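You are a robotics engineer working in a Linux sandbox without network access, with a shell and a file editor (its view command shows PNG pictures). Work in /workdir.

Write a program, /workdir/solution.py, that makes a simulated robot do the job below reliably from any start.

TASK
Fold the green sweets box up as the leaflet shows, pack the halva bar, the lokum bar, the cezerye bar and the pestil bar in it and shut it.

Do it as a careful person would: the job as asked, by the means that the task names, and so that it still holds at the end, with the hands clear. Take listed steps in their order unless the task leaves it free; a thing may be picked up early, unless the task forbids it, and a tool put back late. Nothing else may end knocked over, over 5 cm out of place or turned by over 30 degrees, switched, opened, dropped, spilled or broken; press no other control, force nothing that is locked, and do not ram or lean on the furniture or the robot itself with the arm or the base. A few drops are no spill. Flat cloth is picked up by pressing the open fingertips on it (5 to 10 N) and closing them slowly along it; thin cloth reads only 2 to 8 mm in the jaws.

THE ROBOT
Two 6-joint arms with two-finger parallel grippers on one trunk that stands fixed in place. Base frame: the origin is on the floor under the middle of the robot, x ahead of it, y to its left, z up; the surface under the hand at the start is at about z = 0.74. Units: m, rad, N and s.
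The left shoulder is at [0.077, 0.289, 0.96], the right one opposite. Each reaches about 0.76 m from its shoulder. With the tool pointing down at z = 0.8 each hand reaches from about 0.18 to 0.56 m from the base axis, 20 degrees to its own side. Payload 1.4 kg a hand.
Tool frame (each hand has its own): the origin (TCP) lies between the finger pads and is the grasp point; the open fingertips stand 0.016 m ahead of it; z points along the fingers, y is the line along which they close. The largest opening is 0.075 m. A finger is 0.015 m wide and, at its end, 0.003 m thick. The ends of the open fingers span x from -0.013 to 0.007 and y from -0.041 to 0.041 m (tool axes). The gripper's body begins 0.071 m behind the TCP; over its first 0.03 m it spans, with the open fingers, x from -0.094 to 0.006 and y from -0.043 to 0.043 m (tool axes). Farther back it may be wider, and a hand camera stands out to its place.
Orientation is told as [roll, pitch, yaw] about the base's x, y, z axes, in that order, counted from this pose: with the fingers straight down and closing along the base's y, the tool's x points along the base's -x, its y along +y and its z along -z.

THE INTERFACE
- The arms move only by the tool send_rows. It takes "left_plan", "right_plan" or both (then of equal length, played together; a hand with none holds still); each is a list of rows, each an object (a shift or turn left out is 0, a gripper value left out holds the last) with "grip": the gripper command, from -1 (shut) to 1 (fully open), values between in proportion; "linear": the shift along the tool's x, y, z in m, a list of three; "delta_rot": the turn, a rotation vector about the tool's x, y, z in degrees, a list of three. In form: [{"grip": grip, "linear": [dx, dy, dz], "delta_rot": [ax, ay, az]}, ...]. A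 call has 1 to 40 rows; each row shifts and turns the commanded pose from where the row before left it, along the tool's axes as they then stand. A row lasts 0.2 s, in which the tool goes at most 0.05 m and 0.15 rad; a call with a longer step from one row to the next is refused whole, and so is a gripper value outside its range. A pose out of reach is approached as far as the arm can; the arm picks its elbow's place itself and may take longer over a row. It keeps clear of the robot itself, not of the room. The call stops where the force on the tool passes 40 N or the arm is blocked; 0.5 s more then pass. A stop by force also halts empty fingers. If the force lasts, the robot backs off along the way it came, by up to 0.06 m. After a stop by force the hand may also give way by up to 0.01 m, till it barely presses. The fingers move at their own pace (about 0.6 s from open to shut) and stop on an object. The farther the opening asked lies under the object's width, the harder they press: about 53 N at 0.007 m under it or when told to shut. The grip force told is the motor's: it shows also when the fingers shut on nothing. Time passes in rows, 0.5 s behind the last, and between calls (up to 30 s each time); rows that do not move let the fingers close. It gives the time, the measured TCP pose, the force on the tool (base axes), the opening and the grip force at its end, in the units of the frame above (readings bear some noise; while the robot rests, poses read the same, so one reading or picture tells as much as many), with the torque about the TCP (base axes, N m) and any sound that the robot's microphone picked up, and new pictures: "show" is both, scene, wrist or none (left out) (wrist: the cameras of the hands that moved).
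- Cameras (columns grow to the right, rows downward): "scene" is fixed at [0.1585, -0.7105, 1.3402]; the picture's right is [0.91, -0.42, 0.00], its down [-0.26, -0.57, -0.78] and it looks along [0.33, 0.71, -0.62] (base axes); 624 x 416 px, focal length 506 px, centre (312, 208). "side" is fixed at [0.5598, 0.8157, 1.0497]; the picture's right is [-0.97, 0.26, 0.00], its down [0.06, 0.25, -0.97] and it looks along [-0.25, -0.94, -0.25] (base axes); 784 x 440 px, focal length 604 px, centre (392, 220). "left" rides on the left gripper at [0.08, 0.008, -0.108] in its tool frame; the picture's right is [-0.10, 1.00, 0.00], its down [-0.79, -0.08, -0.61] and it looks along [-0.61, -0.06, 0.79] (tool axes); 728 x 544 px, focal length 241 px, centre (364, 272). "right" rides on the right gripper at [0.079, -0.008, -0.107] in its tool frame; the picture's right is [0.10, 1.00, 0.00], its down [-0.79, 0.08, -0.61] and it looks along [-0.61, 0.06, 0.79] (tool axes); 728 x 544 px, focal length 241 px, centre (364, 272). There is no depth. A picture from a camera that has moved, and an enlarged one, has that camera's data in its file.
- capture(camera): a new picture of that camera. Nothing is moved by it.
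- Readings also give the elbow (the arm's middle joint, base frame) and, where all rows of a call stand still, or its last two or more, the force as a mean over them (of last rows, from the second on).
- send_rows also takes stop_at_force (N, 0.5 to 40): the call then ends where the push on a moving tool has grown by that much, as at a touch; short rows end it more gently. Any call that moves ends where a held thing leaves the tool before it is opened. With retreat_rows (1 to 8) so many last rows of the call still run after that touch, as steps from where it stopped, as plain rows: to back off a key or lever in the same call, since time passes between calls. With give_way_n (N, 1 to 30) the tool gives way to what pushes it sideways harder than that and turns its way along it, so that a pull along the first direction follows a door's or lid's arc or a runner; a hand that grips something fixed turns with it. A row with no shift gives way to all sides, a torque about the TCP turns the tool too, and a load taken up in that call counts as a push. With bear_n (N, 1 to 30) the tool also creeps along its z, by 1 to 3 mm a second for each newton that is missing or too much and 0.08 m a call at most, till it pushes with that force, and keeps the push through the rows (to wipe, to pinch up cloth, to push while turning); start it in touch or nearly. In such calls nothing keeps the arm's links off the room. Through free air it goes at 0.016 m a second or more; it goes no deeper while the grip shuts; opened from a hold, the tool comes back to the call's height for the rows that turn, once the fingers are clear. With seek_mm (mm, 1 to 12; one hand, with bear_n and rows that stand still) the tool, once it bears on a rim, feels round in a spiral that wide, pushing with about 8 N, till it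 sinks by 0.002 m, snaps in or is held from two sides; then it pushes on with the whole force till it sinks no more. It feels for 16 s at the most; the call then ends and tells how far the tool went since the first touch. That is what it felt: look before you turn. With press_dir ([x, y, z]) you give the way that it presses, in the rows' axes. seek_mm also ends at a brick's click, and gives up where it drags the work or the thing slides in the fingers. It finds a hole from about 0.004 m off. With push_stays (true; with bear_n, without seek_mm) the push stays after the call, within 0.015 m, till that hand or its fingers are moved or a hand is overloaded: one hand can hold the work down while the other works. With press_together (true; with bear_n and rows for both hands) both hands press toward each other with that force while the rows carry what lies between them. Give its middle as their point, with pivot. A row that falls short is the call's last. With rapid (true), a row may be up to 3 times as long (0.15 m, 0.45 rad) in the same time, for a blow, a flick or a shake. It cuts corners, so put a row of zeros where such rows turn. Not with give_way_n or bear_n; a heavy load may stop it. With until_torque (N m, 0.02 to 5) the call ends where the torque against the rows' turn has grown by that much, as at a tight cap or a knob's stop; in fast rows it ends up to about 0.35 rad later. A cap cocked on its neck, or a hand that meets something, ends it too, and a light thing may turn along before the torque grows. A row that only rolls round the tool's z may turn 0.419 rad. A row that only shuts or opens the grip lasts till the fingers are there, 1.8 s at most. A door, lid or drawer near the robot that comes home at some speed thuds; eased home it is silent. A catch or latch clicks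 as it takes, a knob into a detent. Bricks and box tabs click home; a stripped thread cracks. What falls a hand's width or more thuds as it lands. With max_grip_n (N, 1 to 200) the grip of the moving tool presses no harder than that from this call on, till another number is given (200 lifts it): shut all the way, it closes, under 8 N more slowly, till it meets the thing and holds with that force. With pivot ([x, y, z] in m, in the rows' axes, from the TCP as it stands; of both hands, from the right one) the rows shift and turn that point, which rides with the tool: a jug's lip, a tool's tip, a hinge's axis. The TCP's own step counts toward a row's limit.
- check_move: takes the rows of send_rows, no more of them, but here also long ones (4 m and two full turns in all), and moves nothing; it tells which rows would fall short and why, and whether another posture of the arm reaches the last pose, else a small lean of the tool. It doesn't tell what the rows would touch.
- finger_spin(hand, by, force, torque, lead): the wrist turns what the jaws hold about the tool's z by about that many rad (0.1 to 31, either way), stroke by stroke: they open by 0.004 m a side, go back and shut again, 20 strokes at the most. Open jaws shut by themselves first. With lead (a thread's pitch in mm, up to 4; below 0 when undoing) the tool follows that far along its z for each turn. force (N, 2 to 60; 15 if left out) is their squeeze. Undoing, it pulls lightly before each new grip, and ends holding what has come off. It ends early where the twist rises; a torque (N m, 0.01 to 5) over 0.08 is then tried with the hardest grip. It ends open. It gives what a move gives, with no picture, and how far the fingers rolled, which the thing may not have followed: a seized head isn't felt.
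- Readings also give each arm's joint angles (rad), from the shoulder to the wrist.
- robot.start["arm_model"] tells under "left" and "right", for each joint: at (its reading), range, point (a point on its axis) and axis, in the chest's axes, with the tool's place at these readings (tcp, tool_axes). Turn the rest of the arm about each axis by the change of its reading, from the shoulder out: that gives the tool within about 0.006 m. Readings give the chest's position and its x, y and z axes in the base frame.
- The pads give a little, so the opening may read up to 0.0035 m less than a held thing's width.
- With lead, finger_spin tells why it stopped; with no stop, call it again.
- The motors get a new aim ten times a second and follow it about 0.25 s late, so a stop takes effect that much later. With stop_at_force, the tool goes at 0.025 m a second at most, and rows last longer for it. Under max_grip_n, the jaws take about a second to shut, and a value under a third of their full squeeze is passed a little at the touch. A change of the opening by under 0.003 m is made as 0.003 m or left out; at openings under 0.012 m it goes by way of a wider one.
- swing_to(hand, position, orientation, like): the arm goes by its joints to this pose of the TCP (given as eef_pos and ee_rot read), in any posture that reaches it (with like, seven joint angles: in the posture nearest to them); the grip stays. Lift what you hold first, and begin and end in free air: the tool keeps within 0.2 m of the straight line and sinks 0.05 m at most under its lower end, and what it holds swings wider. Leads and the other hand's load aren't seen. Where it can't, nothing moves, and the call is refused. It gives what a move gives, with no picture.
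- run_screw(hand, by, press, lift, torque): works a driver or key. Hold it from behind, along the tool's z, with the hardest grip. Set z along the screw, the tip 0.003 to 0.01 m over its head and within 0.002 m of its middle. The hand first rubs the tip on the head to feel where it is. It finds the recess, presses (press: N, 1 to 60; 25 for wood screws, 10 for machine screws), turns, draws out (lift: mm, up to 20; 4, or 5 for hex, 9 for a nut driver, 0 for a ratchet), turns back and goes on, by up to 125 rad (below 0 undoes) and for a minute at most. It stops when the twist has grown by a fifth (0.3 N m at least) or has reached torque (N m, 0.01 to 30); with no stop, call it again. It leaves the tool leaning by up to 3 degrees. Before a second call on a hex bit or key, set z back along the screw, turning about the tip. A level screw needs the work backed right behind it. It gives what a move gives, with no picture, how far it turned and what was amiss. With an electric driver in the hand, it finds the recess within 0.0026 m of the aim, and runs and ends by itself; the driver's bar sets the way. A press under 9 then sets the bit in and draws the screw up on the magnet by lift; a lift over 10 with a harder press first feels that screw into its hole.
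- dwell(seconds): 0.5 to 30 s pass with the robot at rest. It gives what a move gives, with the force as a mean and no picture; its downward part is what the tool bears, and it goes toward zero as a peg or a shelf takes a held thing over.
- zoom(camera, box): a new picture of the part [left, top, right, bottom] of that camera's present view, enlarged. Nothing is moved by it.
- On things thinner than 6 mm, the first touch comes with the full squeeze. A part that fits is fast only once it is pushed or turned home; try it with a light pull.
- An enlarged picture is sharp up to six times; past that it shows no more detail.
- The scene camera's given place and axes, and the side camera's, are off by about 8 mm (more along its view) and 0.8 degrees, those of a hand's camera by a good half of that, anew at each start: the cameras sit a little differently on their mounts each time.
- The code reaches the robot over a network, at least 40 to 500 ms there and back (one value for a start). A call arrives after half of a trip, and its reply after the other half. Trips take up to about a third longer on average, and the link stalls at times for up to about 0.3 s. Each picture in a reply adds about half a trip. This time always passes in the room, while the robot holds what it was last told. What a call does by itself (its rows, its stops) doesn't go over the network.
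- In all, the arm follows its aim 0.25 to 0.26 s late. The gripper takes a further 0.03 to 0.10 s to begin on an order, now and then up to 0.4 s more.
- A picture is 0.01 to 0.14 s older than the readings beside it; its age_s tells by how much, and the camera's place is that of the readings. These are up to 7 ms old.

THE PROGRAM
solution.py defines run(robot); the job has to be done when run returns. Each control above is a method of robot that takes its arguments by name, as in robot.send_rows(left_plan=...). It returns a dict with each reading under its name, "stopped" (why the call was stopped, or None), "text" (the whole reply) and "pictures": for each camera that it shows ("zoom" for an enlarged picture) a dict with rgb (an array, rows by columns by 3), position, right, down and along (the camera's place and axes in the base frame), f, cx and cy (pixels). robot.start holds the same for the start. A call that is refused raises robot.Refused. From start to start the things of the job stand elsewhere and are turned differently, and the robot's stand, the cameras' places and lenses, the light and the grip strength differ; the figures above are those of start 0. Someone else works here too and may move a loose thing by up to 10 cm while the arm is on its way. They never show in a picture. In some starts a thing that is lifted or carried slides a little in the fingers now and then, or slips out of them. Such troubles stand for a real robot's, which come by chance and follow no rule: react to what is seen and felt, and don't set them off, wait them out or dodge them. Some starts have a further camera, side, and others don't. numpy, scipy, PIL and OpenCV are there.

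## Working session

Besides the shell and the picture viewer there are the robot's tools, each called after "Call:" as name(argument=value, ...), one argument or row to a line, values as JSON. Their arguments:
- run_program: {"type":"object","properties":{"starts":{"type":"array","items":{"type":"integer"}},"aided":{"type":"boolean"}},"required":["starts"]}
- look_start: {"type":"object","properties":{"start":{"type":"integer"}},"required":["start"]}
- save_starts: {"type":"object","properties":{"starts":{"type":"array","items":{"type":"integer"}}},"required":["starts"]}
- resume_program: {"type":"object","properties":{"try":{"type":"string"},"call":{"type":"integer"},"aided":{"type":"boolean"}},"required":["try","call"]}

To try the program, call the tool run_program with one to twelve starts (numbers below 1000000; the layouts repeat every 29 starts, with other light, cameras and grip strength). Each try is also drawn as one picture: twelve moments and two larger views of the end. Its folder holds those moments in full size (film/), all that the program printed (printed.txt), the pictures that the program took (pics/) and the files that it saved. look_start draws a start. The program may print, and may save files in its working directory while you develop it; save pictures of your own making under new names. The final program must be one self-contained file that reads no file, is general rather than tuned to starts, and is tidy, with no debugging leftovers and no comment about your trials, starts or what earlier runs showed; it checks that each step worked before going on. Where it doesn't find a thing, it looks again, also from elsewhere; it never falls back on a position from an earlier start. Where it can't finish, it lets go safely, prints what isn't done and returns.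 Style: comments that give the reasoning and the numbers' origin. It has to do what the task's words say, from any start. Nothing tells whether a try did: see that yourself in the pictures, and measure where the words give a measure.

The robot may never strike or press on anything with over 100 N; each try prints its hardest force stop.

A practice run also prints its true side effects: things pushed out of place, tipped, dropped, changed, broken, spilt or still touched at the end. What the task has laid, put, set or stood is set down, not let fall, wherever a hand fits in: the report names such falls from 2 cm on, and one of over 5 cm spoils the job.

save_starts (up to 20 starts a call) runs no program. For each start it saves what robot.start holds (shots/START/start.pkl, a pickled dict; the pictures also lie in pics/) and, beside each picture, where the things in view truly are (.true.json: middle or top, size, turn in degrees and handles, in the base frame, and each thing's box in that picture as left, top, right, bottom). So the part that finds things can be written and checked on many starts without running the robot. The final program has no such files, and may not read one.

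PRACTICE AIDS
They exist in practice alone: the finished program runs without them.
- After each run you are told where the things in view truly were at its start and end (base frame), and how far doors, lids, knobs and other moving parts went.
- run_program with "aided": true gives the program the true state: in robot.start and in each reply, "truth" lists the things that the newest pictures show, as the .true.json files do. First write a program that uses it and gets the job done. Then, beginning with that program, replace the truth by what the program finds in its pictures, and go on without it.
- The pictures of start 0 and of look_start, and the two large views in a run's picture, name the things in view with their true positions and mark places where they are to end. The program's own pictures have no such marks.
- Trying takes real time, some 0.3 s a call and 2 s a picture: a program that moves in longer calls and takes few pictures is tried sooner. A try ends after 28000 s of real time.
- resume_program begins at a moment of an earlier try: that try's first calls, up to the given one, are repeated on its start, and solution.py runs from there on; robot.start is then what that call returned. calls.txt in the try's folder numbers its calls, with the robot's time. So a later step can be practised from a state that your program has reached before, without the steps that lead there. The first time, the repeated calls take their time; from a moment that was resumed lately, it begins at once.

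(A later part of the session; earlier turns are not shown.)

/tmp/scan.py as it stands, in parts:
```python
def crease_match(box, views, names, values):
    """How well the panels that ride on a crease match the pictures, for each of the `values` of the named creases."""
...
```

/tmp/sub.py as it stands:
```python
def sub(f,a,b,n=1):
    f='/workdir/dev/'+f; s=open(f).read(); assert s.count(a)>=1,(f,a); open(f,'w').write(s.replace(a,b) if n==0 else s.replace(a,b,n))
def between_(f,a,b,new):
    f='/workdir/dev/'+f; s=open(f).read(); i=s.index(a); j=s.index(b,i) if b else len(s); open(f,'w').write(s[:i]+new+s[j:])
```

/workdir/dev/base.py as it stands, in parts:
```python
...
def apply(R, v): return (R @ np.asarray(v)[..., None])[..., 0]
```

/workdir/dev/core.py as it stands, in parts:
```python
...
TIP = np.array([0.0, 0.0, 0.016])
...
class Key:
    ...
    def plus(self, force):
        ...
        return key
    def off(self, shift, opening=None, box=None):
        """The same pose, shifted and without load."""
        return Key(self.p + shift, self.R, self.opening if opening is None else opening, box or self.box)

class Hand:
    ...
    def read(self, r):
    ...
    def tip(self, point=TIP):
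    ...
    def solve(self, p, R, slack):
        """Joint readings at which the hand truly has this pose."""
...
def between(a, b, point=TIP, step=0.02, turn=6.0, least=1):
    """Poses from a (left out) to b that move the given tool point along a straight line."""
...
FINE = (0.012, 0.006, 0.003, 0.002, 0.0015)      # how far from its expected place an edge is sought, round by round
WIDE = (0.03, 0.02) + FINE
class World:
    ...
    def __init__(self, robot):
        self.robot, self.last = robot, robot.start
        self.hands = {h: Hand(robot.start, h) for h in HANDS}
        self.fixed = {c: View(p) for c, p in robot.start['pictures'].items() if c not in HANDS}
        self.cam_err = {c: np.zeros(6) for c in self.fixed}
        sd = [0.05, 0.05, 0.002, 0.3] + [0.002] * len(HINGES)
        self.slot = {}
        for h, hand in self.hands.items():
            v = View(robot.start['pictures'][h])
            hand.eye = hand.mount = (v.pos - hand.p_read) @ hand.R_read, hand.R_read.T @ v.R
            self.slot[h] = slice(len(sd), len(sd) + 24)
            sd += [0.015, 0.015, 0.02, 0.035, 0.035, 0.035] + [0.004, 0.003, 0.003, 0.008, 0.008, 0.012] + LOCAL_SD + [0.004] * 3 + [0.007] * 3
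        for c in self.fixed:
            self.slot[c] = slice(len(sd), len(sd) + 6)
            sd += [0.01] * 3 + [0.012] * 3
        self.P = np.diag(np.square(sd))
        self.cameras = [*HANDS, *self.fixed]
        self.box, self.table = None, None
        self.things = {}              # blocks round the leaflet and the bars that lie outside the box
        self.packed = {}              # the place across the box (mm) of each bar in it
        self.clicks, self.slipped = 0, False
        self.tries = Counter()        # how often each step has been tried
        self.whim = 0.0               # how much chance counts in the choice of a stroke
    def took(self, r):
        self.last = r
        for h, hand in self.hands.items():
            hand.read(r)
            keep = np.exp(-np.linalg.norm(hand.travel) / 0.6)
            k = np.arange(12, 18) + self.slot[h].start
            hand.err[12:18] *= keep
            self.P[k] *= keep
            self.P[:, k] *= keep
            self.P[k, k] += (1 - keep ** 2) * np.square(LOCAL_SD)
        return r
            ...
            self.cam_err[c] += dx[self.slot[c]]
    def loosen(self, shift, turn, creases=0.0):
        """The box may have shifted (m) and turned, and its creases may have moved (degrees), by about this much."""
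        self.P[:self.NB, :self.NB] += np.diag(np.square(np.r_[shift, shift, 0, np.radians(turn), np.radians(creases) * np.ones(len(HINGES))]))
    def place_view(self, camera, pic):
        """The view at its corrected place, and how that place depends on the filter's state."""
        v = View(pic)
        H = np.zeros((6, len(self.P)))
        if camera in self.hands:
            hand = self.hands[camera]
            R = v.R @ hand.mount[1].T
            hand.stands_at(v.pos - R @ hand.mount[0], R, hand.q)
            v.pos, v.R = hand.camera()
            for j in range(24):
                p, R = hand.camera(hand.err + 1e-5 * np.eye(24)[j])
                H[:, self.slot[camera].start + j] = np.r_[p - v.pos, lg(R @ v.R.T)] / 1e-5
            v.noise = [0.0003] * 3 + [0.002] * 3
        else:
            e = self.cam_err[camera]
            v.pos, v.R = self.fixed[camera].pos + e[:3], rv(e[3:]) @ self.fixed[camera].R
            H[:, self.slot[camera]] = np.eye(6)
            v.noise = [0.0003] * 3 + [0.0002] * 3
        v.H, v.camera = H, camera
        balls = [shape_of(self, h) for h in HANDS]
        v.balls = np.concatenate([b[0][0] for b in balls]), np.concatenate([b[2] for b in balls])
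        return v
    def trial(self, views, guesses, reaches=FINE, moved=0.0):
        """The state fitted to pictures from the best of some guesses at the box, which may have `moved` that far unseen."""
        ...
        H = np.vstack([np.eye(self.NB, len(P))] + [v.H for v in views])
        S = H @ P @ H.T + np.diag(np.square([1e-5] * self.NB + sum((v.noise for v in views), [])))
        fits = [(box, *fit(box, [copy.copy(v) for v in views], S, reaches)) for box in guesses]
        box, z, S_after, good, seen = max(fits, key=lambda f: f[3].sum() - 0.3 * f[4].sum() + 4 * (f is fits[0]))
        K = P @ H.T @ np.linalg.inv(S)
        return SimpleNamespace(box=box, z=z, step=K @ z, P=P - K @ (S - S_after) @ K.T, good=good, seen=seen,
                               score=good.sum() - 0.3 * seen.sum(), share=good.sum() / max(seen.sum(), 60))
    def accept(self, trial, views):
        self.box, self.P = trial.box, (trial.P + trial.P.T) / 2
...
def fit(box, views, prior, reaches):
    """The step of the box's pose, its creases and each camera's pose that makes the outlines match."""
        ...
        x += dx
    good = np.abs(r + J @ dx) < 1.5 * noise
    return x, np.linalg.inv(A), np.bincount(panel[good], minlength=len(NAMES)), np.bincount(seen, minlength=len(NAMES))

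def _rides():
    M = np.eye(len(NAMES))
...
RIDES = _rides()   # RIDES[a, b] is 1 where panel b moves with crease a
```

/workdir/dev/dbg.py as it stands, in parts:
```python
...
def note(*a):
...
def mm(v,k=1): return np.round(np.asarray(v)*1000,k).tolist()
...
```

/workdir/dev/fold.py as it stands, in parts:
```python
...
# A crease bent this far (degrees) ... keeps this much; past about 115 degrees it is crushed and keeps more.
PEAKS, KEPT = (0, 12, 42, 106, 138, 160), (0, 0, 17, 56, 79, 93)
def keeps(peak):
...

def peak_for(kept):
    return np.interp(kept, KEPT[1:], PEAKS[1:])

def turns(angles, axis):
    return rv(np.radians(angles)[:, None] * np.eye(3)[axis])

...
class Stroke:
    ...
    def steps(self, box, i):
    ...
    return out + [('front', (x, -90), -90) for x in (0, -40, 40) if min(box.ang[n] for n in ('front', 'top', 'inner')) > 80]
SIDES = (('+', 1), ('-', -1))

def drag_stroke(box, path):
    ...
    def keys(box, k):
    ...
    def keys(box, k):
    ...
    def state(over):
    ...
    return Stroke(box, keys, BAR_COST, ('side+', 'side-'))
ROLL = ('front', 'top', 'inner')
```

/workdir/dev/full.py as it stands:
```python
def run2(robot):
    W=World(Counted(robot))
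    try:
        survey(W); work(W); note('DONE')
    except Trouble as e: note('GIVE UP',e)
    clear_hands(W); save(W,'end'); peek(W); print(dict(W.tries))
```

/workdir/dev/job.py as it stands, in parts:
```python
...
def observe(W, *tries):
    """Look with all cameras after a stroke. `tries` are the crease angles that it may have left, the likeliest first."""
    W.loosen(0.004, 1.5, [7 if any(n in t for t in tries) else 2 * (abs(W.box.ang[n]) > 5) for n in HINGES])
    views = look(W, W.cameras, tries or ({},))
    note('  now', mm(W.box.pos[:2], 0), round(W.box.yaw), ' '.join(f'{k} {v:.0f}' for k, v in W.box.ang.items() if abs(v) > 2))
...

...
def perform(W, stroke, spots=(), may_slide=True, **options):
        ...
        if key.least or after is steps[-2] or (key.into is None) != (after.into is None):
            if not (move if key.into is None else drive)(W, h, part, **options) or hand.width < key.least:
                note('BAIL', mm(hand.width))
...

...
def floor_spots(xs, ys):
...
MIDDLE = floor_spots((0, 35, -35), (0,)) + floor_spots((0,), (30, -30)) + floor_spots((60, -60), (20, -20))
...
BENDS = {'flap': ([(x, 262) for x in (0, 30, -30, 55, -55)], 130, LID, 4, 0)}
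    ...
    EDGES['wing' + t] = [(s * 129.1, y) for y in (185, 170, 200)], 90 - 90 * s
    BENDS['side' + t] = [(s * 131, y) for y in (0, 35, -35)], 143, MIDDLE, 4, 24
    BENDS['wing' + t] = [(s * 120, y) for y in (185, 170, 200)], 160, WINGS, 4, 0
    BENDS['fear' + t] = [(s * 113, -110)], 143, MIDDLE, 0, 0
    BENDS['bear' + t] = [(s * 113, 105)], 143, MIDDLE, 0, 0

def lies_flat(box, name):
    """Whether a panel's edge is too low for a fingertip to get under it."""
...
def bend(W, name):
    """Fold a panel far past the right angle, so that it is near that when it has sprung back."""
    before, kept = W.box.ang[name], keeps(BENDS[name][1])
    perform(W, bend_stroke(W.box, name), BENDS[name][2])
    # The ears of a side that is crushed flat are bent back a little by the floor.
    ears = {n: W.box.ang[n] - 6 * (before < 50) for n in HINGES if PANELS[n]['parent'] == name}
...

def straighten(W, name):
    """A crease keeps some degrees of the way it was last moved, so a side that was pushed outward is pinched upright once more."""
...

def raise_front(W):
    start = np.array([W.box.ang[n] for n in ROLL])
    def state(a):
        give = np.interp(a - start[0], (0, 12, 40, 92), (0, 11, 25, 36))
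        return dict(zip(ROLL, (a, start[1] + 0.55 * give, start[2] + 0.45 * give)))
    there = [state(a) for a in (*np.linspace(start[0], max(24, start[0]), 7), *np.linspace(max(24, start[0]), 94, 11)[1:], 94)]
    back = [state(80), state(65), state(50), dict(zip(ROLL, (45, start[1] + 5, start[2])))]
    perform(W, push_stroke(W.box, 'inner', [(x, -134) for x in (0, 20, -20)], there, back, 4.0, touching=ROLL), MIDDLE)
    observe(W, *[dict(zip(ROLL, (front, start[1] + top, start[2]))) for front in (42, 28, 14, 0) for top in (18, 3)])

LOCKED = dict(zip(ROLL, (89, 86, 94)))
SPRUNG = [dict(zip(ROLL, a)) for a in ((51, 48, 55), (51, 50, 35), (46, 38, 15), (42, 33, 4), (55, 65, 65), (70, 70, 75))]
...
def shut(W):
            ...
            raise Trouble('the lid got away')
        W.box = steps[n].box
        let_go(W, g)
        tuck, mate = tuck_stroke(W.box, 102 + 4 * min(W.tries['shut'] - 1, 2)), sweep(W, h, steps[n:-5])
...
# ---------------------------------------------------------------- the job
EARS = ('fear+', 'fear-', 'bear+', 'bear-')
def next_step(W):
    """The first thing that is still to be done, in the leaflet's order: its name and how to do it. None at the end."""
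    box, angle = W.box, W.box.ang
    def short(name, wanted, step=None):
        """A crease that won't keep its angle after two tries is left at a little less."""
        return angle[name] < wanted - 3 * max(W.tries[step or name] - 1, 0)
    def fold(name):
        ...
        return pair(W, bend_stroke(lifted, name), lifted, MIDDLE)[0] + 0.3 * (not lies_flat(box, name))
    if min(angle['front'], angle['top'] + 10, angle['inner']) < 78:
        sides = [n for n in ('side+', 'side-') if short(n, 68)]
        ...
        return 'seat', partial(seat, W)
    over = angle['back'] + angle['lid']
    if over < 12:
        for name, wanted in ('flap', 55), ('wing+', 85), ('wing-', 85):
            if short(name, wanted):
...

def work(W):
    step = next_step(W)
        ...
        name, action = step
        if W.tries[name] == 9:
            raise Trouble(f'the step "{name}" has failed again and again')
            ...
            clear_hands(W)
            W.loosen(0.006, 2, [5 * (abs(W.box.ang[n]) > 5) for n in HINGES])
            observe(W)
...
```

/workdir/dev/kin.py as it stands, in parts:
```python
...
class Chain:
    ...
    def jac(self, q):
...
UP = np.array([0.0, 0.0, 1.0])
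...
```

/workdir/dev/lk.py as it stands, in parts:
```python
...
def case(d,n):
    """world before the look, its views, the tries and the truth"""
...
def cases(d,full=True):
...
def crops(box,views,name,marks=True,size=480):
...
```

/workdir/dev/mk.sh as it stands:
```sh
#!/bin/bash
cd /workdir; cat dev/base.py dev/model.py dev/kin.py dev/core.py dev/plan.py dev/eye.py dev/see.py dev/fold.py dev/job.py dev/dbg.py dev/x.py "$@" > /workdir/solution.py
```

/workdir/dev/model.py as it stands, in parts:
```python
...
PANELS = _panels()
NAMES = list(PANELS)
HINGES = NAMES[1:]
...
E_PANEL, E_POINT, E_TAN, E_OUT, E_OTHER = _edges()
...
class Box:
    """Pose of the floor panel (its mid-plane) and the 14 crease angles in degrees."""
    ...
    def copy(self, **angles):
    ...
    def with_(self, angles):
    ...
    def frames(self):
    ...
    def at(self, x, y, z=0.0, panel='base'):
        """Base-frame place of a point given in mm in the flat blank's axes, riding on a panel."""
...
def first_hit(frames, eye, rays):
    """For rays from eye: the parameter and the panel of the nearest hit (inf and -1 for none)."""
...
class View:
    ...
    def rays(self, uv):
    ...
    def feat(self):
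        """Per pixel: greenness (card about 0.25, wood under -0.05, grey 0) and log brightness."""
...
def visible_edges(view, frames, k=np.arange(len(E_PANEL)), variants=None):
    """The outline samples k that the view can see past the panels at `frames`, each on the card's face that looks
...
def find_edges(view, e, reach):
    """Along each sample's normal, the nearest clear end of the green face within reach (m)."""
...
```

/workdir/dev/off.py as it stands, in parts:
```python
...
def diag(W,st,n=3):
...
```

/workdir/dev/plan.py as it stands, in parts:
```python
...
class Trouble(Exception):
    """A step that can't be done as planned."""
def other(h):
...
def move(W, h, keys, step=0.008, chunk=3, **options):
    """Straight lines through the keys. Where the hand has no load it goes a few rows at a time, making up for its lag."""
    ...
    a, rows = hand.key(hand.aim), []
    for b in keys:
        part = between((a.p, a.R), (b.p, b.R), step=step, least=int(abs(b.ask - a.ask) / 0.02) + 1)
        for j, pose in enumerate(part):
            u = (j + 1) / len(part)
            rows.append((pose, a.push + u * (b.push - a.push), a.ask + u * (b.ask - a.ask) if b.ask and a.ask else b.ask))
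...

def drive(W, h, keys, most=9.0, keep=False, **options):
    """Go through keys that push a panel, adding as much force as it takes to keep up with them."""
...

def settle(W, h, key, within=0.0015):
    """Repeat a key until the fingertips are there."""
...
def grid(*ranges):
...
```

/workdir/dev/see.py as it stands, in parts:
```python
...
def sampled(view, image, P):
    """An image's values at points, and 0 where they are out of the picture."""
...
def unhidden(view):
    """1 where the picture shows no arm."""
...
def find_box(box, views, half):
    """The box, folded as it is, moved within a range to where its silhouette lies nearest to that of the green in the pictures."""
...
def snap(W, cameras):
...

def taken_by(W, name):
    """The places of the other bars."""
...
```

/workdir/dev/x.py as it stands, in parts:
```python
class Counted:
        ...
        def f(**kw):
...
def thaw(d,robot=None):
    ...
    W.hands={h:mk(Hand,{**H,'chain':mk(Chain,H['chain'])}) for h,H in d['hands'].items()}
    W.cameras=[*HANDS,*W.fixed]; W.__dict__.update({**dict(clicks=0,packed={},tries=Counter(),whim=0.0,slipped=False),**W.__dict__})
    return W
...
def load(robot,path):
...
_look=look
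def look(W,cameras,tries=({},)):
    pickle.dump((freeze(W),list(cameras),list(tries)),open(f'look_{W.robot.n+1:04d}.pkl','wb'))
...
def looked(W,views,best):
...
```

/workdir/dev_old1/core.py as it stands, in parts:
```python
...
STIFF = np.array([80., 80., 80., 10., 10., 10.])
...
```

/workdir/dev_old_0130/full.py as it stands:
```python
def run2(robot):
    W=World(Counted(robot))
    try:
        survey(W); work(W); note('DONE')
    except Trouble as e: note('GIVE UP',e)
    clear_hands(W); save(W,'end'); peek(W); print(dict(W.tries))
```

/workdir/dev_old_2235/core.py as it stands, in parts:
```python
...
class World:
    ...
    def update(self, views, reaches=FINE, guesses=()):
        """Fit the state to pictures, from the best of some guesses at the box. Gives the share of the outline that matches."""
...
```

```bash
cd /workdir && python3 - <<'E'
exec(open('/tmp/sub.py').read())
# --- filter
sub('core.py','''        self.clicks, self.slipped = 0, False
''','''        self.free = set()             # the creases that have been worked and aren't locked, so that they may move
        self.clicks, self.slipped = 0, False
''')
sub('core.py','''            hand.read(r)
            keep =''','''            before = hand.tip()
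            hand.read(r)
            if hand.holds:
                # The fingertip grips the card better than the table does, so it moves only along with the box.
                self.box = Box(self.box.pos + (hand.tip() - before) * [1, 1, 0], self.box.R, self.box.ang)
            keep =''')
between_('core.py','    def loosen(','    def place_view','''    def loosen(self, shift, turn, creases=0.0):
        """The box may have shifted (m) and turned, and its free creases may have moved (degrees), by about this much."""
        creases = np.radians(creases) * np.array([n in self.free for n in HINGES])
        self.P[:self.NB, :self.NB] += np.diag(np.square(np.r_[shift, shift, 0, np.radians(turn), creases]))
    def pin(self, angles):
        """Creases that are locked at known angles."""
        k = [4 + HINGES.index(n) for n in angles]
        self.box, self.free = self.box.with_(angles), self.free - set(angles)
        self.P[k], self.P[:, k], self.P[k, k] = 0, 0, 0.01 ** 2
''')
between_('core.py','        fits = [(box, *fit(','    def accept(','''        fits = [(box, *fit(box, [copy.copy(v) for v in views], S, reaches)) for box in guesses]
        box, z, S_after, good, seen, fitted = max(fits, key=lambda f: f[3].sum() - 0.3 * f[4].sum() + 4 * (f is fits[0]))
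        K = P @ H.T @ np.linalg.inv(S)
        return SimpleNamespace(box=box, z=z, step=K @ z, P=P - K @ (S - S_after) @ K.T, good=good, seen=seen, fitted=fitted, moved=moved,
                               score=good.sum() - 0.3 * seen.sum(), share=good.sum() / max(seen.sum(), 60))
''')
sub('core.py','''np.bincount(seen, minlength=len(NAMES))
''','''np.bincount(seen, minlength=len(NAMES)), (place(x), views)
''')
# --- scans
between_('see.py','def look(W','def taken_by','''def crease_match(box, views, names, values):
    """How well the panels that ride on a crease match the pictures, for each of the `values` of the named creases."""
    moving, every = RIDES[NAMES.index(names[0])] > 0, 2 * len(names) - 1
    Rs, ts = box.frames()
    others, variants = (Rs, ts - 9 * moving[:, None] * UP), [box.with_(dict(zip(names, v))).frames() for v in values]
    total = np.zeros(len(values))
    for v in views:
        e = visible_edges(v, others, np.flatnonzero(moving[E_PANEL])[::every], variants)
        off, w = find_edges(v, e, 0.004)
        total += np.bincount(e['variant'], w * np.exp(-(off / e['scale'] / 0.003) ** 2) - 0.3, len(values))
    return total * every

SIDES = (('+', 1), ('-', -1))
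EARS = ('fear+', 'fear-', 'bear+', 'bear-')
# The angles at which each crease, or pair of them, may be found; a crease comes before those that ride on it.
SCANS = [((n,), np.arange(-60 if n in EARS else 0, 108, 3)[:, None]) for n in ('side+', 'side-', *EARS)]
SCANS += [(names, np.transpose(grid(*[np.arange(0, 97, 4)] * 2))) for names in (('front', 'top'), ('top', 'inner'), ('back', 'lid'))]
SCANS += [((n,), np.arange(0, 108, 3)[:, None]) for n in ('flap', 'wing+', 'wing-')]

def rescan(W, views, best):
    """A fit only finds a crease near its guess, so one whose panels match badly is tried at all angles."""
    for names, values in SCANS * (len(views) == len(W.cameras)):
        moving = RIDES[NAMES.index(names[0])] > 0
        if W.free.issuperset(names) and best.good[moving].sum() < 0.7 * best.seen[moving].sum() + 5:
            values = np.r_[[[best.fitted[0].ang[n] for n in names]], values]
            match = crease_match(*best.fitted, names, values)
            found = values[match.argmax()]
            if match.max() > match[0] + 4 and np.abs(np.cumsum(found - values[0])).max() > 5:
                again = W.trial(views, [best.box.with_(dict(zip(names, found)))], WIDE if best.moved else FINE, best.moved)
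                note('  SCAN', names, np.round(values[0]), found, round(match.max() - match[0]), round(again.score - best.score))
                best = again if again.score > best.score + 4 else best
    return best

def look(W, cameras, tries=({},)):
    """Update the state from new pictures; `tries` lists crease angles that the box may have. Gives the views."""
    views, guesses = snap(W, cameras), [W.box.with_(t) for t in tries]
    while True:
        first = W.trial(views, guesses)
        best = rescan(W, views, first)
        if best.share < 0.7:
            # The box may have been moved; a fit at another place has to be clearly better.
            places = [find_box(g, views, (0.13, 0.13, 45)) for g in (first.box, guesses[-1])[:len(guesses)]]
            place = max((W.trial(views, [p], WIDE, 0.02) for p in places), key=lambda t: t.score).box
            moved = rescan(W, views, W.trial(views, [Box(place.pos, place.R, g.ang) for g in guesses] + [first.box], WIDE, 0.02))
            best = moved if moved.score > best.score + 0.08 * best.seen.sum() + 10 else best
            note('  SEARCH', 'moved' if best is moved else 'same', round(best.share, 2), round(moved.share, 2))
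        if len(views) == len(W.cameras) or best.share > 0.45 and np.linalg.norm(best.box.pos + best.step[:3] - W.box.pos) < 0.015:
            break
        views += snap(W, [c for c in W.cameras if c not in cameras])
    if best.share < 0.3:
        raise Trouble('the box is not where it was')
    W.accept(best, views)
    looked(W, views, best)
    return views

''')
sub('fold.py',"SIDES = (('+', 1), ('-', -1))\n","")
sub('job.py',"EARS = ('fear+', 'fear-', 'bear+', 'bear-')\n","")
sub('job.py','''    W.loosen(0.004, 1.5, [7 if any(n in t for t in tries) else 2 * (abs(W.box.ang[n]) > 5) for n in HINGES])
''','''    W.free.update(*tries)
    W.loosen(0.004, 1.5, [7 if any(n in t for t in tries) else 2 for n in HINGES])
''')
sub('job.py',"W.loosen(0.006, 2, [5 * (abs(W.box.ang[n]) > 5) for n in HINGES])","W.loosen(0.006, 2, 5)")
sub('x.py',"dict(clicks=0,","dict(free=set(),clicks=0,")
E
cat > /tmp/c.py <<'E'
exec(open('/workdir/dev/lk.py').read())
LOG=open('/dev/null','w'); tot=Counter()
for d in sys.argv[1].split(','):
  free=set()
  for i,n in enumerate(cases(d)):
    tries=pickle.load(open(f'/workdir/runs/{d}/look_{n:04d}.pkl','rb'))[2]; free.update(*tries)
    if i%int(sys.argv[2]): continue
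    W,views,tries,T=case(d,n)
    if T is None: continue
    W.free=set(free)
    if T[2].get('front',0)>85 or W.box.ang['inner']>80: W.pin({'front':89.3,'top':90.5,'inner':89,'side+':89.5,'side-':89.5,'fear+':90,'fear-':90})
    first=W.trial(views,[W.box.with_(t) for t in tries]); t=time.time(); best=rescan(W,views,first); t=time.time()-t
    def errs(b):
        a,tr=dict(b.fitted[0].ang),dict(T[2])
        for x in (a,tr):
            if 'top' in x and 'inner' in x: x['inner']+=x.pop('top')
        return ' '.join(f'{k} {a[k]:.0f}/{tr[k]:.0f}' for k in tr if k in a and abs(a[k]-tr[k])>8 and not (k=='inner' and 'top' not in T[2]) and k in W.free)
    e0,e1=errs(first),errs(best); tot['n']+=1; tot['before']+=bool(e0); tot['after']+=bool(e1); tot['t']+=t
    if e1: print(d[-7:],n,f'{first.share:.2f}>{best.share:.2f}',e0,'=>',e1,flush=True)
print(tot)
E
export OMP_NUM_THREADS=1; (timeout 570 python3 /tmp/c.py 084_start12,084_start1,084_start7 2 > /tmp/a.txt & timeout 570 python3 /tmp/c.py 084_start28,084_start17,084_start23,085_start23,085_start28 2 > /tmp/b.txt; wait); cat /tmp/a.txt /tmp/b.txt
```

```text
start12 93 0.65>0.68 bear+ -0/-34 fear+ 4/-34 => bear+ -1/-34
start12 1182 0.39>0.42 bear+ 87/-34 wing- 50/67 => bear+ 87/-34 wing+ 77/90 wing- 51/67
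start12 1447 0.57>0.58 wing- 83/93 => wing- 105/93
start28 814 0.14>0.24  => bear- -3/60 fear- 93/82 side- 102/73 side+ 15/54Traceback (most recent call last):
  File "/tmp/c.py", line 12, in <module>
    first=W.trial(views,[W.box.with_(t) for t in tries]); t=time.time(); best=rescan(W,views,first); t=time.time()-t
                                                                              ~~~~~~^^^^^^^^^^^^^^^
  File "<string>", line 1084, in rescan
  File "<string>", line 1067, in crease_match
  File "<string>", line 203, in find_edges
  File "<string>", line 163, in sample
cv2.error: OpenCV(4.12.0) /io/opencv/modules/imgproc/src/imgwarp.cpp:1713: error: (-215:Assertion failed) dst.cols < SHRT_MAX && dst.rows < SHRT_MAX && src.cols < SHRT_MAX && src.rows < SHRT_MAX in function 'remap'

Traceback (most recent call last):
  File "/tmp/c.py", line 12, in <module>
    first=W.trial(views,[W.box.with_(t) for t in tries]); t=time.time(); best=rescan(W,views,first); t=time.time()-t
                                                                              ~~~~~~^^^^^^^^^^^^^^^
  File "<string>", line 1084, in rescan
  File "<string>", line 1067, in crease_match
  File "<string>", line 203, in find_edges
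  File "<string>", line 163, in sample
cv2.error: OpenCV(4.12.0) /io/opencv/modules/imgproc/src/imgwarp.cpp:1713: error: (-215:Assertion failed) dst.cols < SHRT_MAX && dst.rows < SHRT_MAX && src.cols < SHRT_MAX && src.rows < SHRT_MAX in function 'remap'
```

```bash
cd /workdir && python3 - <<'E'
exec(open('/tmp/sub.py').read())
sub('see.py',"            match = crease_match(*best.fitted, names, values)\n","            match = np.concatenate([crease_match(*best.fitted, names, part) for part in np.array_split(values, len(values) // 200 + 1)])\n")
sub('see.py',"SCANS * (len(views) == len(W.cameras)):","SCANS if len(views) == len(W.cameras) and best.share > 0.25 else ():")
E
export OMP_NUM_THREADS=1; (timeout 570 python3 /tmp/c.py 084_start7,084_start1,085_start12,085_start7 1 > /tmp/a.txt & timeout 570 python3 /tmp/c.py 084_start23,084_start17,085_start23,085_start28 2 > /tmp/b.txt; wait); cat /tmp/a.txt /tmp/b.txt
```

```text
start12 94 0.66>0.69 fear+ -0/-29 bear+ -1/-29 => bear+ -0/-29
start12 111 0.80>0.82 bear+ -0/-29 => bear+ -0/-29
start12 131 0.78>0.82 fear+ -1/-29 bear+ -0/-29 => bear+ -0/-29
start12 171 0.55>0.79 fear+ 3/-29 bear+ -0/-29 => bear+ -0/-29
_start7 203 0.62>0.68 fear- 4/-12 => fear+ 18/-1
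Counter({'n': 69, 'before': 33, 't': 22.737066984176636, 'after': 5})
start23 851 0.63>0.65  => fear- 54/82
start23 982 0.10>0.10 front 57/44 => front 57/44
start23 1119 0.10>0.10 inner 134/98 front 40/54 => inner 134/98 front 40/54
start17 1181 0.72>0.75  => wing- 75/90
start17 1247 0.71>0.73  => wing- 81/90
start17 1312 0.68>0.72  => wing- 78/90
start17 1376 0.67>0.71  => wing- 78/90
start28 215 0.57>0.73 bear+ 3/-36 fear- -1/-34 fear+ -3/-36 bear- -6/-34 => bear+ 3/-36 side+ 75/88 fear+ -3/-36
Counter({'n': 52, 't': 17.33504605293274, 'after': 8, 'before': 5})
```

```bash
cd /workdir && cat > /tmp/c2.py <<'E'
exec(open('/workdir/dev/lk.py').read())
LOG=sys.stdout
def silhouette(box, views):
    total = 0
    for v in views:
        step = max(0.004 * v.f / np.linalg.norm(box.at(0,0) - v.pos), 3)
        uv = np.transpose(grid(*[np.arange(0, n, step) for n in v.size]))
        uv = uv[first_hit(box.frames(), v.pos, v.rays(uv))[1] >= 0].astype(int)
        total += np.sum((np.clip(v.feat[..., 0] / 0.1, -1, 1) * unhidden(v))[uv[:, 1], uv[:, 0]]) * (step*np.linalg.norm(box.at(0,0) - v.pos)/v.f/0.004)**2
    return total
for d,n in (('085_start12',94),('085_start12',111),('085_start12',171),('085_start7',203),('084_start23',851),('084_start17',1181),('084_start17',1247),('085_start28',215),('084_start12',1182),('084_start12',1447)):
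    free=set()
    for m in cases(d):
        if m<=n: free.update(*pickle.load(open(f'/workdir/runs/{d}/look_{m:04d}.pkl','rb'))[2])
    W,views,tries,T=case(d,n); W.free=free
    if T[2].get('front',0)>85 or W.box.ang['inner']>80: W.pin({'front':89.3,'top':90.5,'inner':89,'side+':89.5,'side-':89.5,'fear+':90,'fear-':90})
    print(d,n)
    first=W.trial(views,[W.box.with_(t) for t in tries]); best=rescan(W,views,first)
    tr=W.trial(views,[W.box.with_(T[2])])
    t=time.time(); print('   score',[round(x.score) for x in (first,best,tr)],'sil',[round(silhouette(*x.fitted)) for x in (first,best,tr)],round(time.time()-t,2))
E
OMP_NUM_THREADS=1 python3 /tmp/c2.py | sed 's/np.float64//g'
```

```text
085_start12 94
  SCAN ('fear+',) [-0.] [-30.] 31 31
   score [227, 259, 265] sil [12870, 13000, 13009] 0.21
085_start12 111
  SCAN ('fear+',) [-1.] [-30.] 30 25
   score [370, 395, 376] sil [11187, 11386, 11231] 0.23
085_start12 171
  SCAN ('side-',) [71.] [78.] 18 -157
  SCAN ('fear+',) [3.] [-33.] 30 175
  SCAN ('bear+',) [-0.] [-27.] 19 -27
   score [175, 350, 314] sil [14587, 15068, 15150] 0.21
085_start7 203
  SCAN ('fear+',) [2.] [18.] 5 6
  SCAN ('fear-',) [4.] [-12.] 25 44
   score [277, 326, 331] sil [11687, 11690, 11706] 0.23
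084_start23 851
  SCAN ('fear-',) [80.] [54.] 5 4
  SCAN ('top', 'inner') [58. 39.] [64. 32.] 25 28
   score [421, 453, 416] sil [21824, 21854, 21828] 0.29
084_start17 1181
  SCAN ('wing-',) [90.] [75.] 6 8
   score [466, 473, 462] sil [9531, 9434, 9508] 0.29
084_start17 1247
  SCAN ('wing-',) [90.] [81.] 8 4
   score [460, 465, 468] sil [9474, 9353, 9469] 0.28
085_start28 215
  SCAN ('side+',) [85.] [75.] 19 11
  SCAN ('fear-',) [-0.] [-33.] 40 47
  SCAN ('bear-',) [-6.] [-30.] 34 37
   score [246, 341, 386] sil [15580, 15860, 16000] 0.26
084_start12 1182
  SCAN ('wing+',) [93.] [75.] 31 41
   score [105, 146, 269] sil [10160, 10337, 11309] 0.27
084_start12 1447
  SCAN ('bear+',) [92.] [-33.] 33 33
  SCAN ('wing-',) [83.] [105.] 5 11
   score [404, 448, 426] sil [6360, 6475, 6381] 0.28
```

```bash
cd /workdir && python3 - <<'E'
exec(open('/tmp/sub.py').read())
between_('core.py','        fits = [(box, *fit(','    def accept(','''        K, trials = P @ H.T @ np.linalg.inv(S), []
        for box in guesses:
            placed_views = [copy.copy(v) for v in views]
            z, S_after, good, seen, fitted = fit(box, placed_views, S, reaches)
            trials.append(SimpleNamespace(box=box, z=z, step=K @ z, P=P - K @ (S - S_after) @ K.T, good=good, seen=seen, fitted=fitted, views=placed_views, moved=moved,
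                                          score=good.sum() - 0.3 * seen.sum() + 0.15 * green_covered(fitted, placed_views), share=good.sum() / max(seen.sum(), 60)))
        return max(trials, key=lambda t: t.score + 4 * (t is trials[0]))
''')
sub('core.py',', (place(x), views)\n',', place(x)\n')
sub('core.py','''def _rides():''','''def green_covered(box, views):
    """The area of green that the box covers in the pictures, less that of other colours, in squares of 4 mm."""
    total = 0
    for v in views:
        step = max(0.004 * v.f / v.range, 3)
        uv = np.stack(np.meshgrid(*[np.arange(0, n, step) for n in v.size]), -1).reshape(-1, 2).astype(int)
        uv = uv[first_hit(box.frames(), v.pos, v.rays(uv))[1] >= 0]
        total += v.green[uv[:, 1], uv[:, 0]].sum() * (step * v.range / v.f / 0.004) ** 2
    return total

def _rides():''')
sub('core.py','''np.concatenate([b[2] for b in balls])
        return v''','''np.concatenate([b[2] for b in balls])
        v.range, v.green = np.linalg.norm(v.pos - self.box.pos), np.clip(v.feat[..., 0] / 0.1, -1, 1) * unhidden(v)
        return v''')
between_('see.py','def crease_match(','SIDES = ','''def crease_match(box, views, names, values):
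    """How well the panels that ride on a crease match the pictures, for each of the `values` of the named creases."""
    moving, every = RIDES[NAMES.index(names[0])] > 0, 2 * len(names) - 1
    Rs, ts = box.frames()
    others, variants = (Rs, ts - 9 * moving[:, None] * UP), [box.with_(dict(zip(names, v))).frames() for v in values]
    k = np.flatnonzero(np.isin(E_PANEL, [NAMES.index(n) for n in names]))[::every]
    Rs, ts = (np.array(a)[:, E_PANEL[k]] for a in zip(*variants))
    inside, total = ts + apply(Rs, E_POINT[k] - 0.005 * E_OUT[k]), 0
    for v in views:
        e = visible_edges(v, others, np.flatnonzero(moving[E_PANEL])[::every], variants)
        off, w = find_edges(v, e, 0.004)
        total += np.bincount(e['variant'], w * np.exp(-(off / e['scale'] / 0.003) ** 2) - 0.3, len(values))
        # Where no other panel is behind or before it, the panel itself has to show green.
        ray = inside - v.pos
        alone = first_hit(others, v.pos, ray.reshape(-1, 3))[1].reshape(len(values), -1) < 0
        total += np.sum(alone * np.abs(np.sum(Rs[..., 2] * ray, -1)) / np.linalg.norm(ray, axis=-1) * sampled(v, v.green, inside), 1)
    return total * every

''')
sub('see.py','best.fitted[0].ang','best.fitted.ang')
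sub('see.py','crease_match(*best.fitted, names','crease_match(best.fitted, best.views, names')
sub('see.py','match.max() > match[0] + 4 and','match.max() > match[0] + 7 and')
sub('see.py','best = again if again.score > best.score + 4 else best','best = again if again.score > best.score + 8 else best')
E
sed -i 's/b.fitted\[0\].ang/b.fitted.ang/' /tmp/c.py
export OMP_NUM_THREADS=1; (timeout 570 python3 /tmp/c.py 084_start7,084_start1,085_start12,085_start7,084_start28 1 > /tmp/a.txt & timeout 570 python3 /tmp/c.py 084_start23,084_start17,085_start23,085_start28,084_start12 1 > /tmp/b.txt; wait); cat /tmp/a.txt /tmp/b.txt
```

```text
Traceback (most recent call last):
  File "/tmp/c.py", line 12, in <module>
    first=W.trial(views,[W.box.with_(t) for t in tries]); t=time.time(); best=rescan(W,views,first); t=time.time()-t
                                                                              ~~~~~~^^^^^^^^^^^^^^^
  File "<string>", line 1103, in rescan
  File "<string>", line 1087, in crease_match
numpy._core._exceptions._UFuncOutputCastingError: Cannot cast ufunc 'add' output from dtype('float64') to dtype('int64') with casting rule 'same_kind'
Traceback (most recent call last):
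  File "/tmp/c.py", line 12, in <module>
    first=W.trial(views,[W.box.with_(t) for t in tries]); t=time.time(); best=rescan(W,views,first); t=time.time()-t
                                                                              ~~~~~~^^^^^^^^^^^^^^^
  File "<string>", line 1103, in rescan
  File "<string>", line 1087, in crease_match
numpy._core._exceptions._UFuncOutputCastingError: Cannot cast ufunc 'add' output from dtype('float64') to dtype('int64') with casting rule 'same_kind'
```

```bash
cd /workdir && python3 - <<'E'
exec(open('/tmp/sub.py').read())
sub('see.py','E_POINT[k] - 0.005 * E_OUT[k]), 0\n','E_POINT[k] - 0.005 * E_OUT[k]), np.zeros(len(values))\n')
# --- drive
sub('plan.py','''    for b in keys:
        part = between(''','''    for b in keys:
        if b.box and W.hands[other(h)].holds:
            b = b.following(W.box)
        part = between(''')
sub('core.py','''    def off(self, shift, opening=None, box=None):''','''    def following(self, box):
        """The same step when the box has slid a little."""
        key = copy.copy(self)
        key.p, key.box = self.p + box.pos - self.box.pos, Box(box.pos, self.box.R, self.box.ang)
        return key
    def off(self, shift, opening=None, box=None):''')
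between_('plan.py','def drive(','def settle(','''def drive(W, h, keys, most=9.0, keep=False, snaps=False, **options):
    """Go through keys that push a panel, adding as much force as it takes to keep up with them. A finger that runs
    ahead has slipped off, unless the panel `snaps`: then it goes on from where it has got to."""
    hand, behind = W.hands[h], 0.0
    extra = hand.push[:3] * keep
    def lag(key):
        return (key.following(W.box) if W.hands[other(h)].holds else key).p + key.R @ TIP - hand.tip()
    for key in keys:
        if behind < -0.008 and lag(key) @ key.into < 0 and key is not keys[-1]:
            continue
        for _ in range(5):
            # A panel's edge is as much lower as the finger lags, and the tip must stay under it.
            step = key.plus(extra + 0.01 * UP)
            step.p = key.p - UP * np.clip(behind, 0, 0.008) * key.rise
            hand.aim = hand.q
            if not move(W, h, [step], **options) and not W.slipped:
                return False
            behind = lag(step) @ key.into
            if behind < -0.016 and not snaps:
                return False
            # The force that would make up most of the lag if the panel gave way; more would set the hand swinging.
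            J = hand.chain.jac(hand.q)[2][:3]
            extra = (extra + np.linalg.solve(J / STIFF @ J.T + np.eye(3) / 350, lag(step))) * (behind > -0.008)
            extra -= min(extra @ key.into, 0) * key.into
            hardest = np.linalg.norm(extra) > most
            extra *= most / max(most, np.linalg.norm(extra))
            if behind < 0.0035 or hardest:
                break
    return True

''')
sub('job.py',"(move if key.into is None else drive)(W, h, part, **options)","(move if key.into is None else partial(drive, snaps=True))(W, h, part, **options)")
sub('job.py',"        W.box = steps[n].box\n","        W.box = W.box.with_(steps[n].box.ang)\n")
# --- bends
sub('job.py','''    BENDS['side' + t] = [(s * 131, y) for y in (0, 35, -35)], 143, MIDDLE, 4, 24''','''    BENDS['side' + t] = [(s * 131, 0)], 143, floor_spots((0, -s * 30, s * 25, -s * 60), (0, 12, -12)), 4, 24''')
sub('job.py',"[(s * 113, -110)], 143,","[(s * 113, -110)], 158,")
sub('job.py',"[(s * 113, 105)], 143,","[(s * 113, 105)], 158,")
between_('job.py',"    # The ears of a side that is crushed flat","def straighten",'''    def state(a):
        # A side that is crushed flat has its ears bent back by the panels that lie beside it.
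        ears = [n for n in EARS if PANELS[n]['parent'] == name and W.box.ang[n] < 20]
        return {name: a, **{n: min(W.box.ang[n], np.interp(a, (79, 87), (0, -33))) for n in ears}}
    observe(W, *map(state, [kept, *np.arange(kept - 6, min(before, kept - 6) - 12, -13)]))

''')
sub('job.py',"before, kept = W.box.ang[name], keeps(BENDS[name][1])","before, kept = W.box.ang[name], keeps(BENDS[name][1]) + 3 * (BENDS[name][4] > 0)")
sub('fold.py',"PEAKS, KEPT = (0, 12, 42, 106, 138, 160), (0, 0, 17, 56, 79, 93)","PEAKS, KEPT = (0, 12, 42, 106, 138, 160), (0, 0, 17, 56, 78, 90)")
between_('fold.py','def peak_for','def turns','')
sub('job.py',"LOCKED = dict(zip(ROLL, (89, 86, 94)))","LOCKED = {'front': 89.3, 'top': 90.5, 'inner': 89, 'side+': 89.5, 'side-': 89.5, 'fear+': 90, 'fear-': 90}")
between_('job.py',"    if min(angle['front'], angle['top'] + 10","    over = angle",'''    if min(angle['front'], (angle['top'] + angle['inner']) / 2) < 80:
        # Once its ears are in, a side can't be pushed past upright any more.
        sides = ['side' + t for t, _ in SIDES if short('side' + t, 81 if max(angle['fear' + t], angle['bear' + t]) < 40 else 60)]
        if sides:
            return fold(max(sides, key=ease_of) if len(sides) > 1 else sides[0])
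        # An ear that stands out by more than 6 degrees jams the wall that has to rise past it.
        for name in EARS:
            if short(name, 84):
                return fold(name)
        for name in 'side+', 'side-':
            if angle[name] < 80 and W.tries[name + ' upright'] <= W.tries['roll'] // 2:
                return name + ' upright', partial(straighten, W, name)
        if lies_flat(box, 'inner'):
            return fold('inner')
        return ('front', partial(raise_front, W)) if short('front', 28) else ('roll', partial(roll, W))
    if W.clicks < 2 and W.tries['seat'] < 2:
        return 'seat', partial(seat, W)
    W.pin(LOCKED)
''')
sub('job.py',"for name, wanted in ('flap', 55), ('wing+', 85), ('wing-', 85):","for name, wanted in ('bear+', 85), ('bear-', 85), ('flap', 55), ('wing+', 85), ('wing-', 85):")
sub('job.py','''    def short(name, wanted, step=None):
        """A crease that won't keep its angle after two tries is left at a little less."""
        return angle[name] < wanted - 3 * max(W.tries[step or name] - 1, 0)''','''    def short(name, wanted):
        """A crease that won't keep its angle after two tries is left at a little less."""
        return angle[name] < wanted - 2 * max(W.tries[name] - 1, 0)''')
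E
grep -n "peak_for" dev/*.py | head -3; cat dev/feas.py
```

```text
exec(open('/workdir/dev/off.py').read())
LAY=pickle.load(open('/workdir/dev/lay.pkl','rb'))
def world(n,state=None):
    W=offline(thaw(state or LAY[n]),False); W.cur=''; g=globals(); bars={b:W.things[b] for b in BARS if b in W.things}; W.out=[]
    def look(W,cams,tries=({},)): W.box=W.box.with_(tries[0]); return []
    g['look']=look; g['snap']=lambda *a:[]
    g['find_bar']=lambda name,*a,**k:(bars[name],1.0)
    play=W.play
    def play2(commands,opening=None,rest=2,**o):
        r=play(commands,opening,rest,**o)
        for h in opening or {}:
            if o.get('max_grip_n')==6: W.hands[h].width=0.032
            elif W.hands[h].opening==0 and W.cur in BARS: W.hands[h].width=0.032
        if W.cur=='roll' and o.get('max_grip_n')==8: W.clicks+=1
        return r
    W.play=play2
    def set_down2(W,h,above,down,away):
        x=down.R[:,0]; bars[W.cur]=block([*(down.p+down.R@GRASP)[:2],TABLE+BAR[2]],BAR,Rz(np.degrees(np.arctan2(x[1],x[0])))); SD(W,h,above,down,away)
    g['set_down']=set_down2
    def begun(W,name): W.cur=name; W.out.append('| '+name); W.states[name]=freeze2(W)
    W.states={}
    g['begun']=begun
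    def note(*a):
        if a[0]=='READY': W.out.append(f'{a[1][0]}{a[3]}')
        elif a[0]=='SLIDE': W.out.append(f'S({a[2][0]*100:.0f},{a[2][1]*100:.0f},{a[2][2]:.0f})')
        elif a[0] in('TROUBLE','TUCK','out of reach'): W.out.append(' '.join(map(str,a[:2])))
        elif a[0]=='PACK': W.out.append(f'x{a[2]},{a[4]},{a[5]},{a[6]}')
    g['note']=note
    return W
SD=set_down
def freeze2(W):
    s=W.__dict__.pop('states'); d=freeze(W); W.states=s; return d
if __name__=='__main__':
    for n in map(int,sys.argv[1:]):
        W=world(n); t=time.process_time()
        try: work(W); clear_hands(W); r='OK'
        except Trouble as e: r='FAIL '+str(e)
        print(n,r,f'cpu {time.process_time()-t:.0f}',W.stat['calls'],mm(W.stat['arm'],0),mm(W.stat['trunk'],0),mm(W.box.pos[:2],0),round(W.box.yaw),' '.join(W.out),flush=True)
        pickle.dump(W.states,open(f'/tmp/off/states{n}.pkl','wb'))
```

```bash
cd /workdir && sed -i 's/if W.tries\[name\] == 9:/if W.tries[name] == MOST_TRIES:/; s/^def work(W):/MOST_TRIES = 9\ndef work(W):/' dev/job.py && sed -i 's/^def run2(robot):/MOST_TRIES=4\ndef run2(robot):/' dev/full.py && export OMP_NUM_THREADS=1; (timeout 400 python3 dev/feas.py 20 > /tmp/f.txt 2>&1 & timeout 400 python3 /tmp/c.py 085_start12,085_start7,085_start28,084_start7 1 > /tmp/a.txt 2>&1; wait); cat /tmp/a.txt /tmp/f.txt
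```

```text
start12 94 0.66>0.69 fear+ -0/-29 bear+ -1/-29 => bear+ -0/-29
start12 111 0.80>0.82 bear+ -0/-29 => bear+ -0/-29
start12 171 0.55>0.79 fear+ 3/-29 bear+ -0/-29 => bear+ -0/-29
start28 215 0.57>0.71 bear+ 3/-36 fear- -1/-34 fear+ -3/-36 bear- -6/-34 => bear+ 3/-36 side+ 72/88 fear+ -28/-36
_start7 985 0.60>0.57 front 47/6 => inner 109/96 front 42/6
_start7 1172 0.57>0.58 front 48/6 => inner 107/96 front 44/6
_start7 1228 0.58>0.58 front 47/6 => front 47/6
_start7 1285 0.59>0.59 front 42/6 => front 42/6
_start7 1342 0.57>0.62 front 42/6 => inner 106/96 front 45/6
Counter({'n': 61, 't': 32.19380497932434, 'before': 25, 'after': 9})
20 OK cpu 169 696 14.0 6.0 [370.0, -63.0] -6 | side+ edge r1.02 | side+ r0.64 | side- edge S(2,-0,0) r1.12 r0.99 | side- S(-0,1,-6) r1.12 l0.4 | fear+ r0.87 | fear- r0.97 | bear+ l0.88 | bear- l0.97 | inner edge r0.72 | front r0.87 | roll r0.99 | flap edge l1.16 | flap l0.87 | wing+ edge l1.0 | wing+ l0.61 | wing- edge l1.12 | wing- l0.77 | halva l0.68 x-20,0,0,0 | lokum l0.91 x60,-16,0,0 | cezerye r0.42 x20,8,-18,0 | pestil r1.04 x-60,0,0,0 | lift l0.7 out of reach left | raise l0.9 | shut l0.92 TUCK 1.09
```

```bash
cd /workdir && cat > /tmp/c3.py <<'E'
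exec(open('/workdir/dev/lk.py').read())
LOG=sys.stdout
d,n='084_start7',1228
W,views,tries,T=case(d,n); W.free=set(HINGES[:3])|set(EARS)|{'side+','side-'}
first=W.trial(views,[W.box.with_(t) for t in tries]); best=rescan(W,views,first)
tr=W.trial(views,[W.box.with_(T[2])])
for x in (first,best,tr): print(round(x.score),{k:round(x.fitted.ang[k]) for k in ROLL},[f'{g}/{s}' for g,s in zip(x.good[:4],x.seen[:4])],mm(x.fitted.pos-T[0],0))
crops(tr.fitted,tr.views,'/tmp/v.png',True,400)
E
OMP_NUM_THREADS=1 python3 /tmp/c3.py | sed 's/np.float64//g'
```

```text
  SCAN ('front', 'top') [47. 56.] [36. 92.] 74 -16
  SCAN ('top', 'inner') [56. 36.] [ 8. 96.] 80 7
1885 {'front': 47, 'top': 56, 'inner': 36} ['33/54', '6/16', '0/29', '16/115'] [9.0, 2.0, 1.0]
1885 {'front': 47, 'top': 56, 'inner': 36} ['33/54', '6/16', '0/29', '16/115'] [9.0, 2.0, 1.0]
2060 {'front': 7, 'top': 102, 'inner': -7} ['40/69', '54/62', '37/75', '69/79'] [9.0, 2.0, 1.0]
```

View /tmp/v.png

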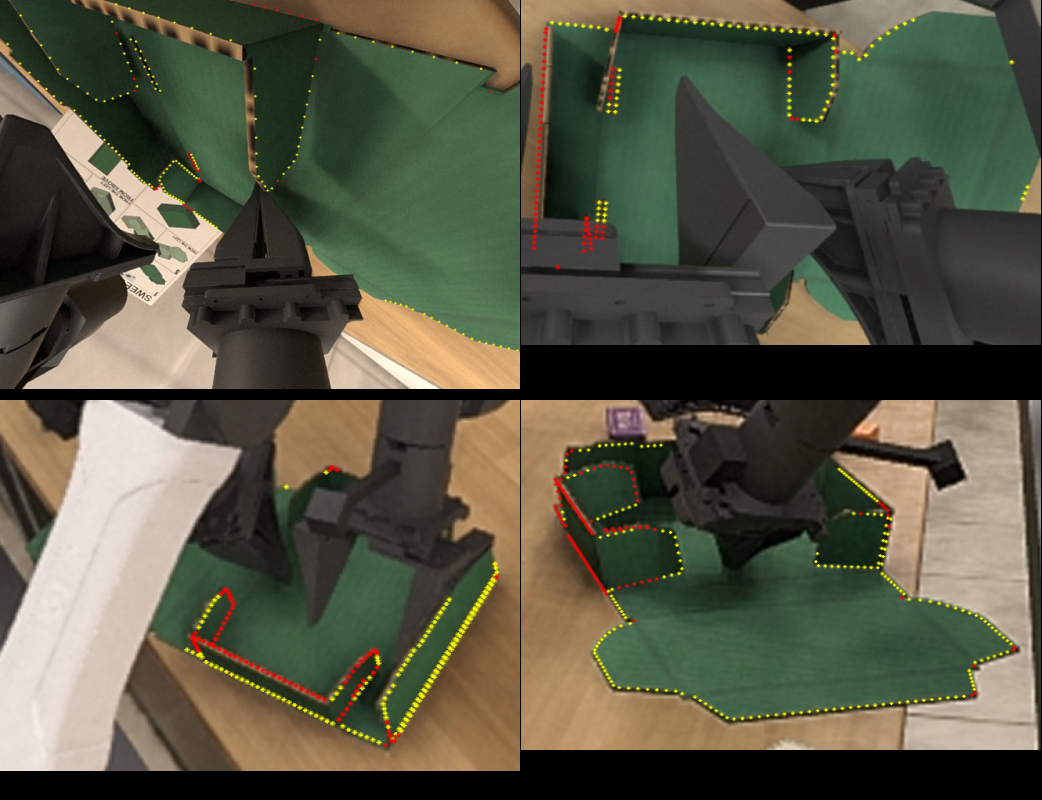

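```bash
cd /workdir && python3 - <<'E'
exec(open('/tmp/sub.py').read())
between_('see.py',"SCANS += [(names, np.transpose","SCANS += [((n,), np.arange(0, 108","""CURLS = [(a, 0) for a in range(0, 104, 7)] + [(a, a) for a in range(12, 92, 4)] + [(a, a / 3) for a in range(40, 100, 7)]
SCANS += [(ROLL, np.array([(a, *curl) for a in range(0, 92, 5) for curl in CURLS])), (('back', 'lid'), np.transpose(grid(*[range(0, 97, 4)] * 2)))]
""")
sub('see.py',"EARS = ('fear+', 'fear-', 'bear+', 'bear-')\n","EARS = ('fear+', 'fear-', 'bear+', 'bear-')\nROLL = ('front', 'top', 'inner')\n")
sub('fold.py',"ROLL = ('front', 'top', 'inner')\n","")
sub('see.py',"RIDES[NAMES.index(names[0])] > 0, 2 * len(names) - 1","RIDES[NAMES.index(names[0])] > 0, 3 if len(names) > 1 else 1")
E
OMP_NUM_THREADS=1 python3 /tmp/c3.py | sed 's/np.float64//g'; dev/mk.sh dev/full.py; python3 -c "import ast;ast.parse(open('/workdir/solution.py').read())"; rm -f log.txt trace.pkl
```

```text
  SCAN ('front', 'top', 'inner') [47. 56. 36.] [ 5. 98.  0.] 131 173
1885 {'front': 47, 'top': 56, 'inner': 36} ['33/54', '6/16', '0/29', '16/115'] [9.0, 2.0, 1.0]
2058 {'front': 7, 'top': 103, 'inner': -9} ['40/72', '53/63', '35/75', '70/79'] [9.0, 2.0, 1.0]
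2060 {'front': 7, 'top': 102, 'inner': -7} ['40/69', '54/62', '37/75', '69/79'] [9.0, 2.0, 1.0]
```

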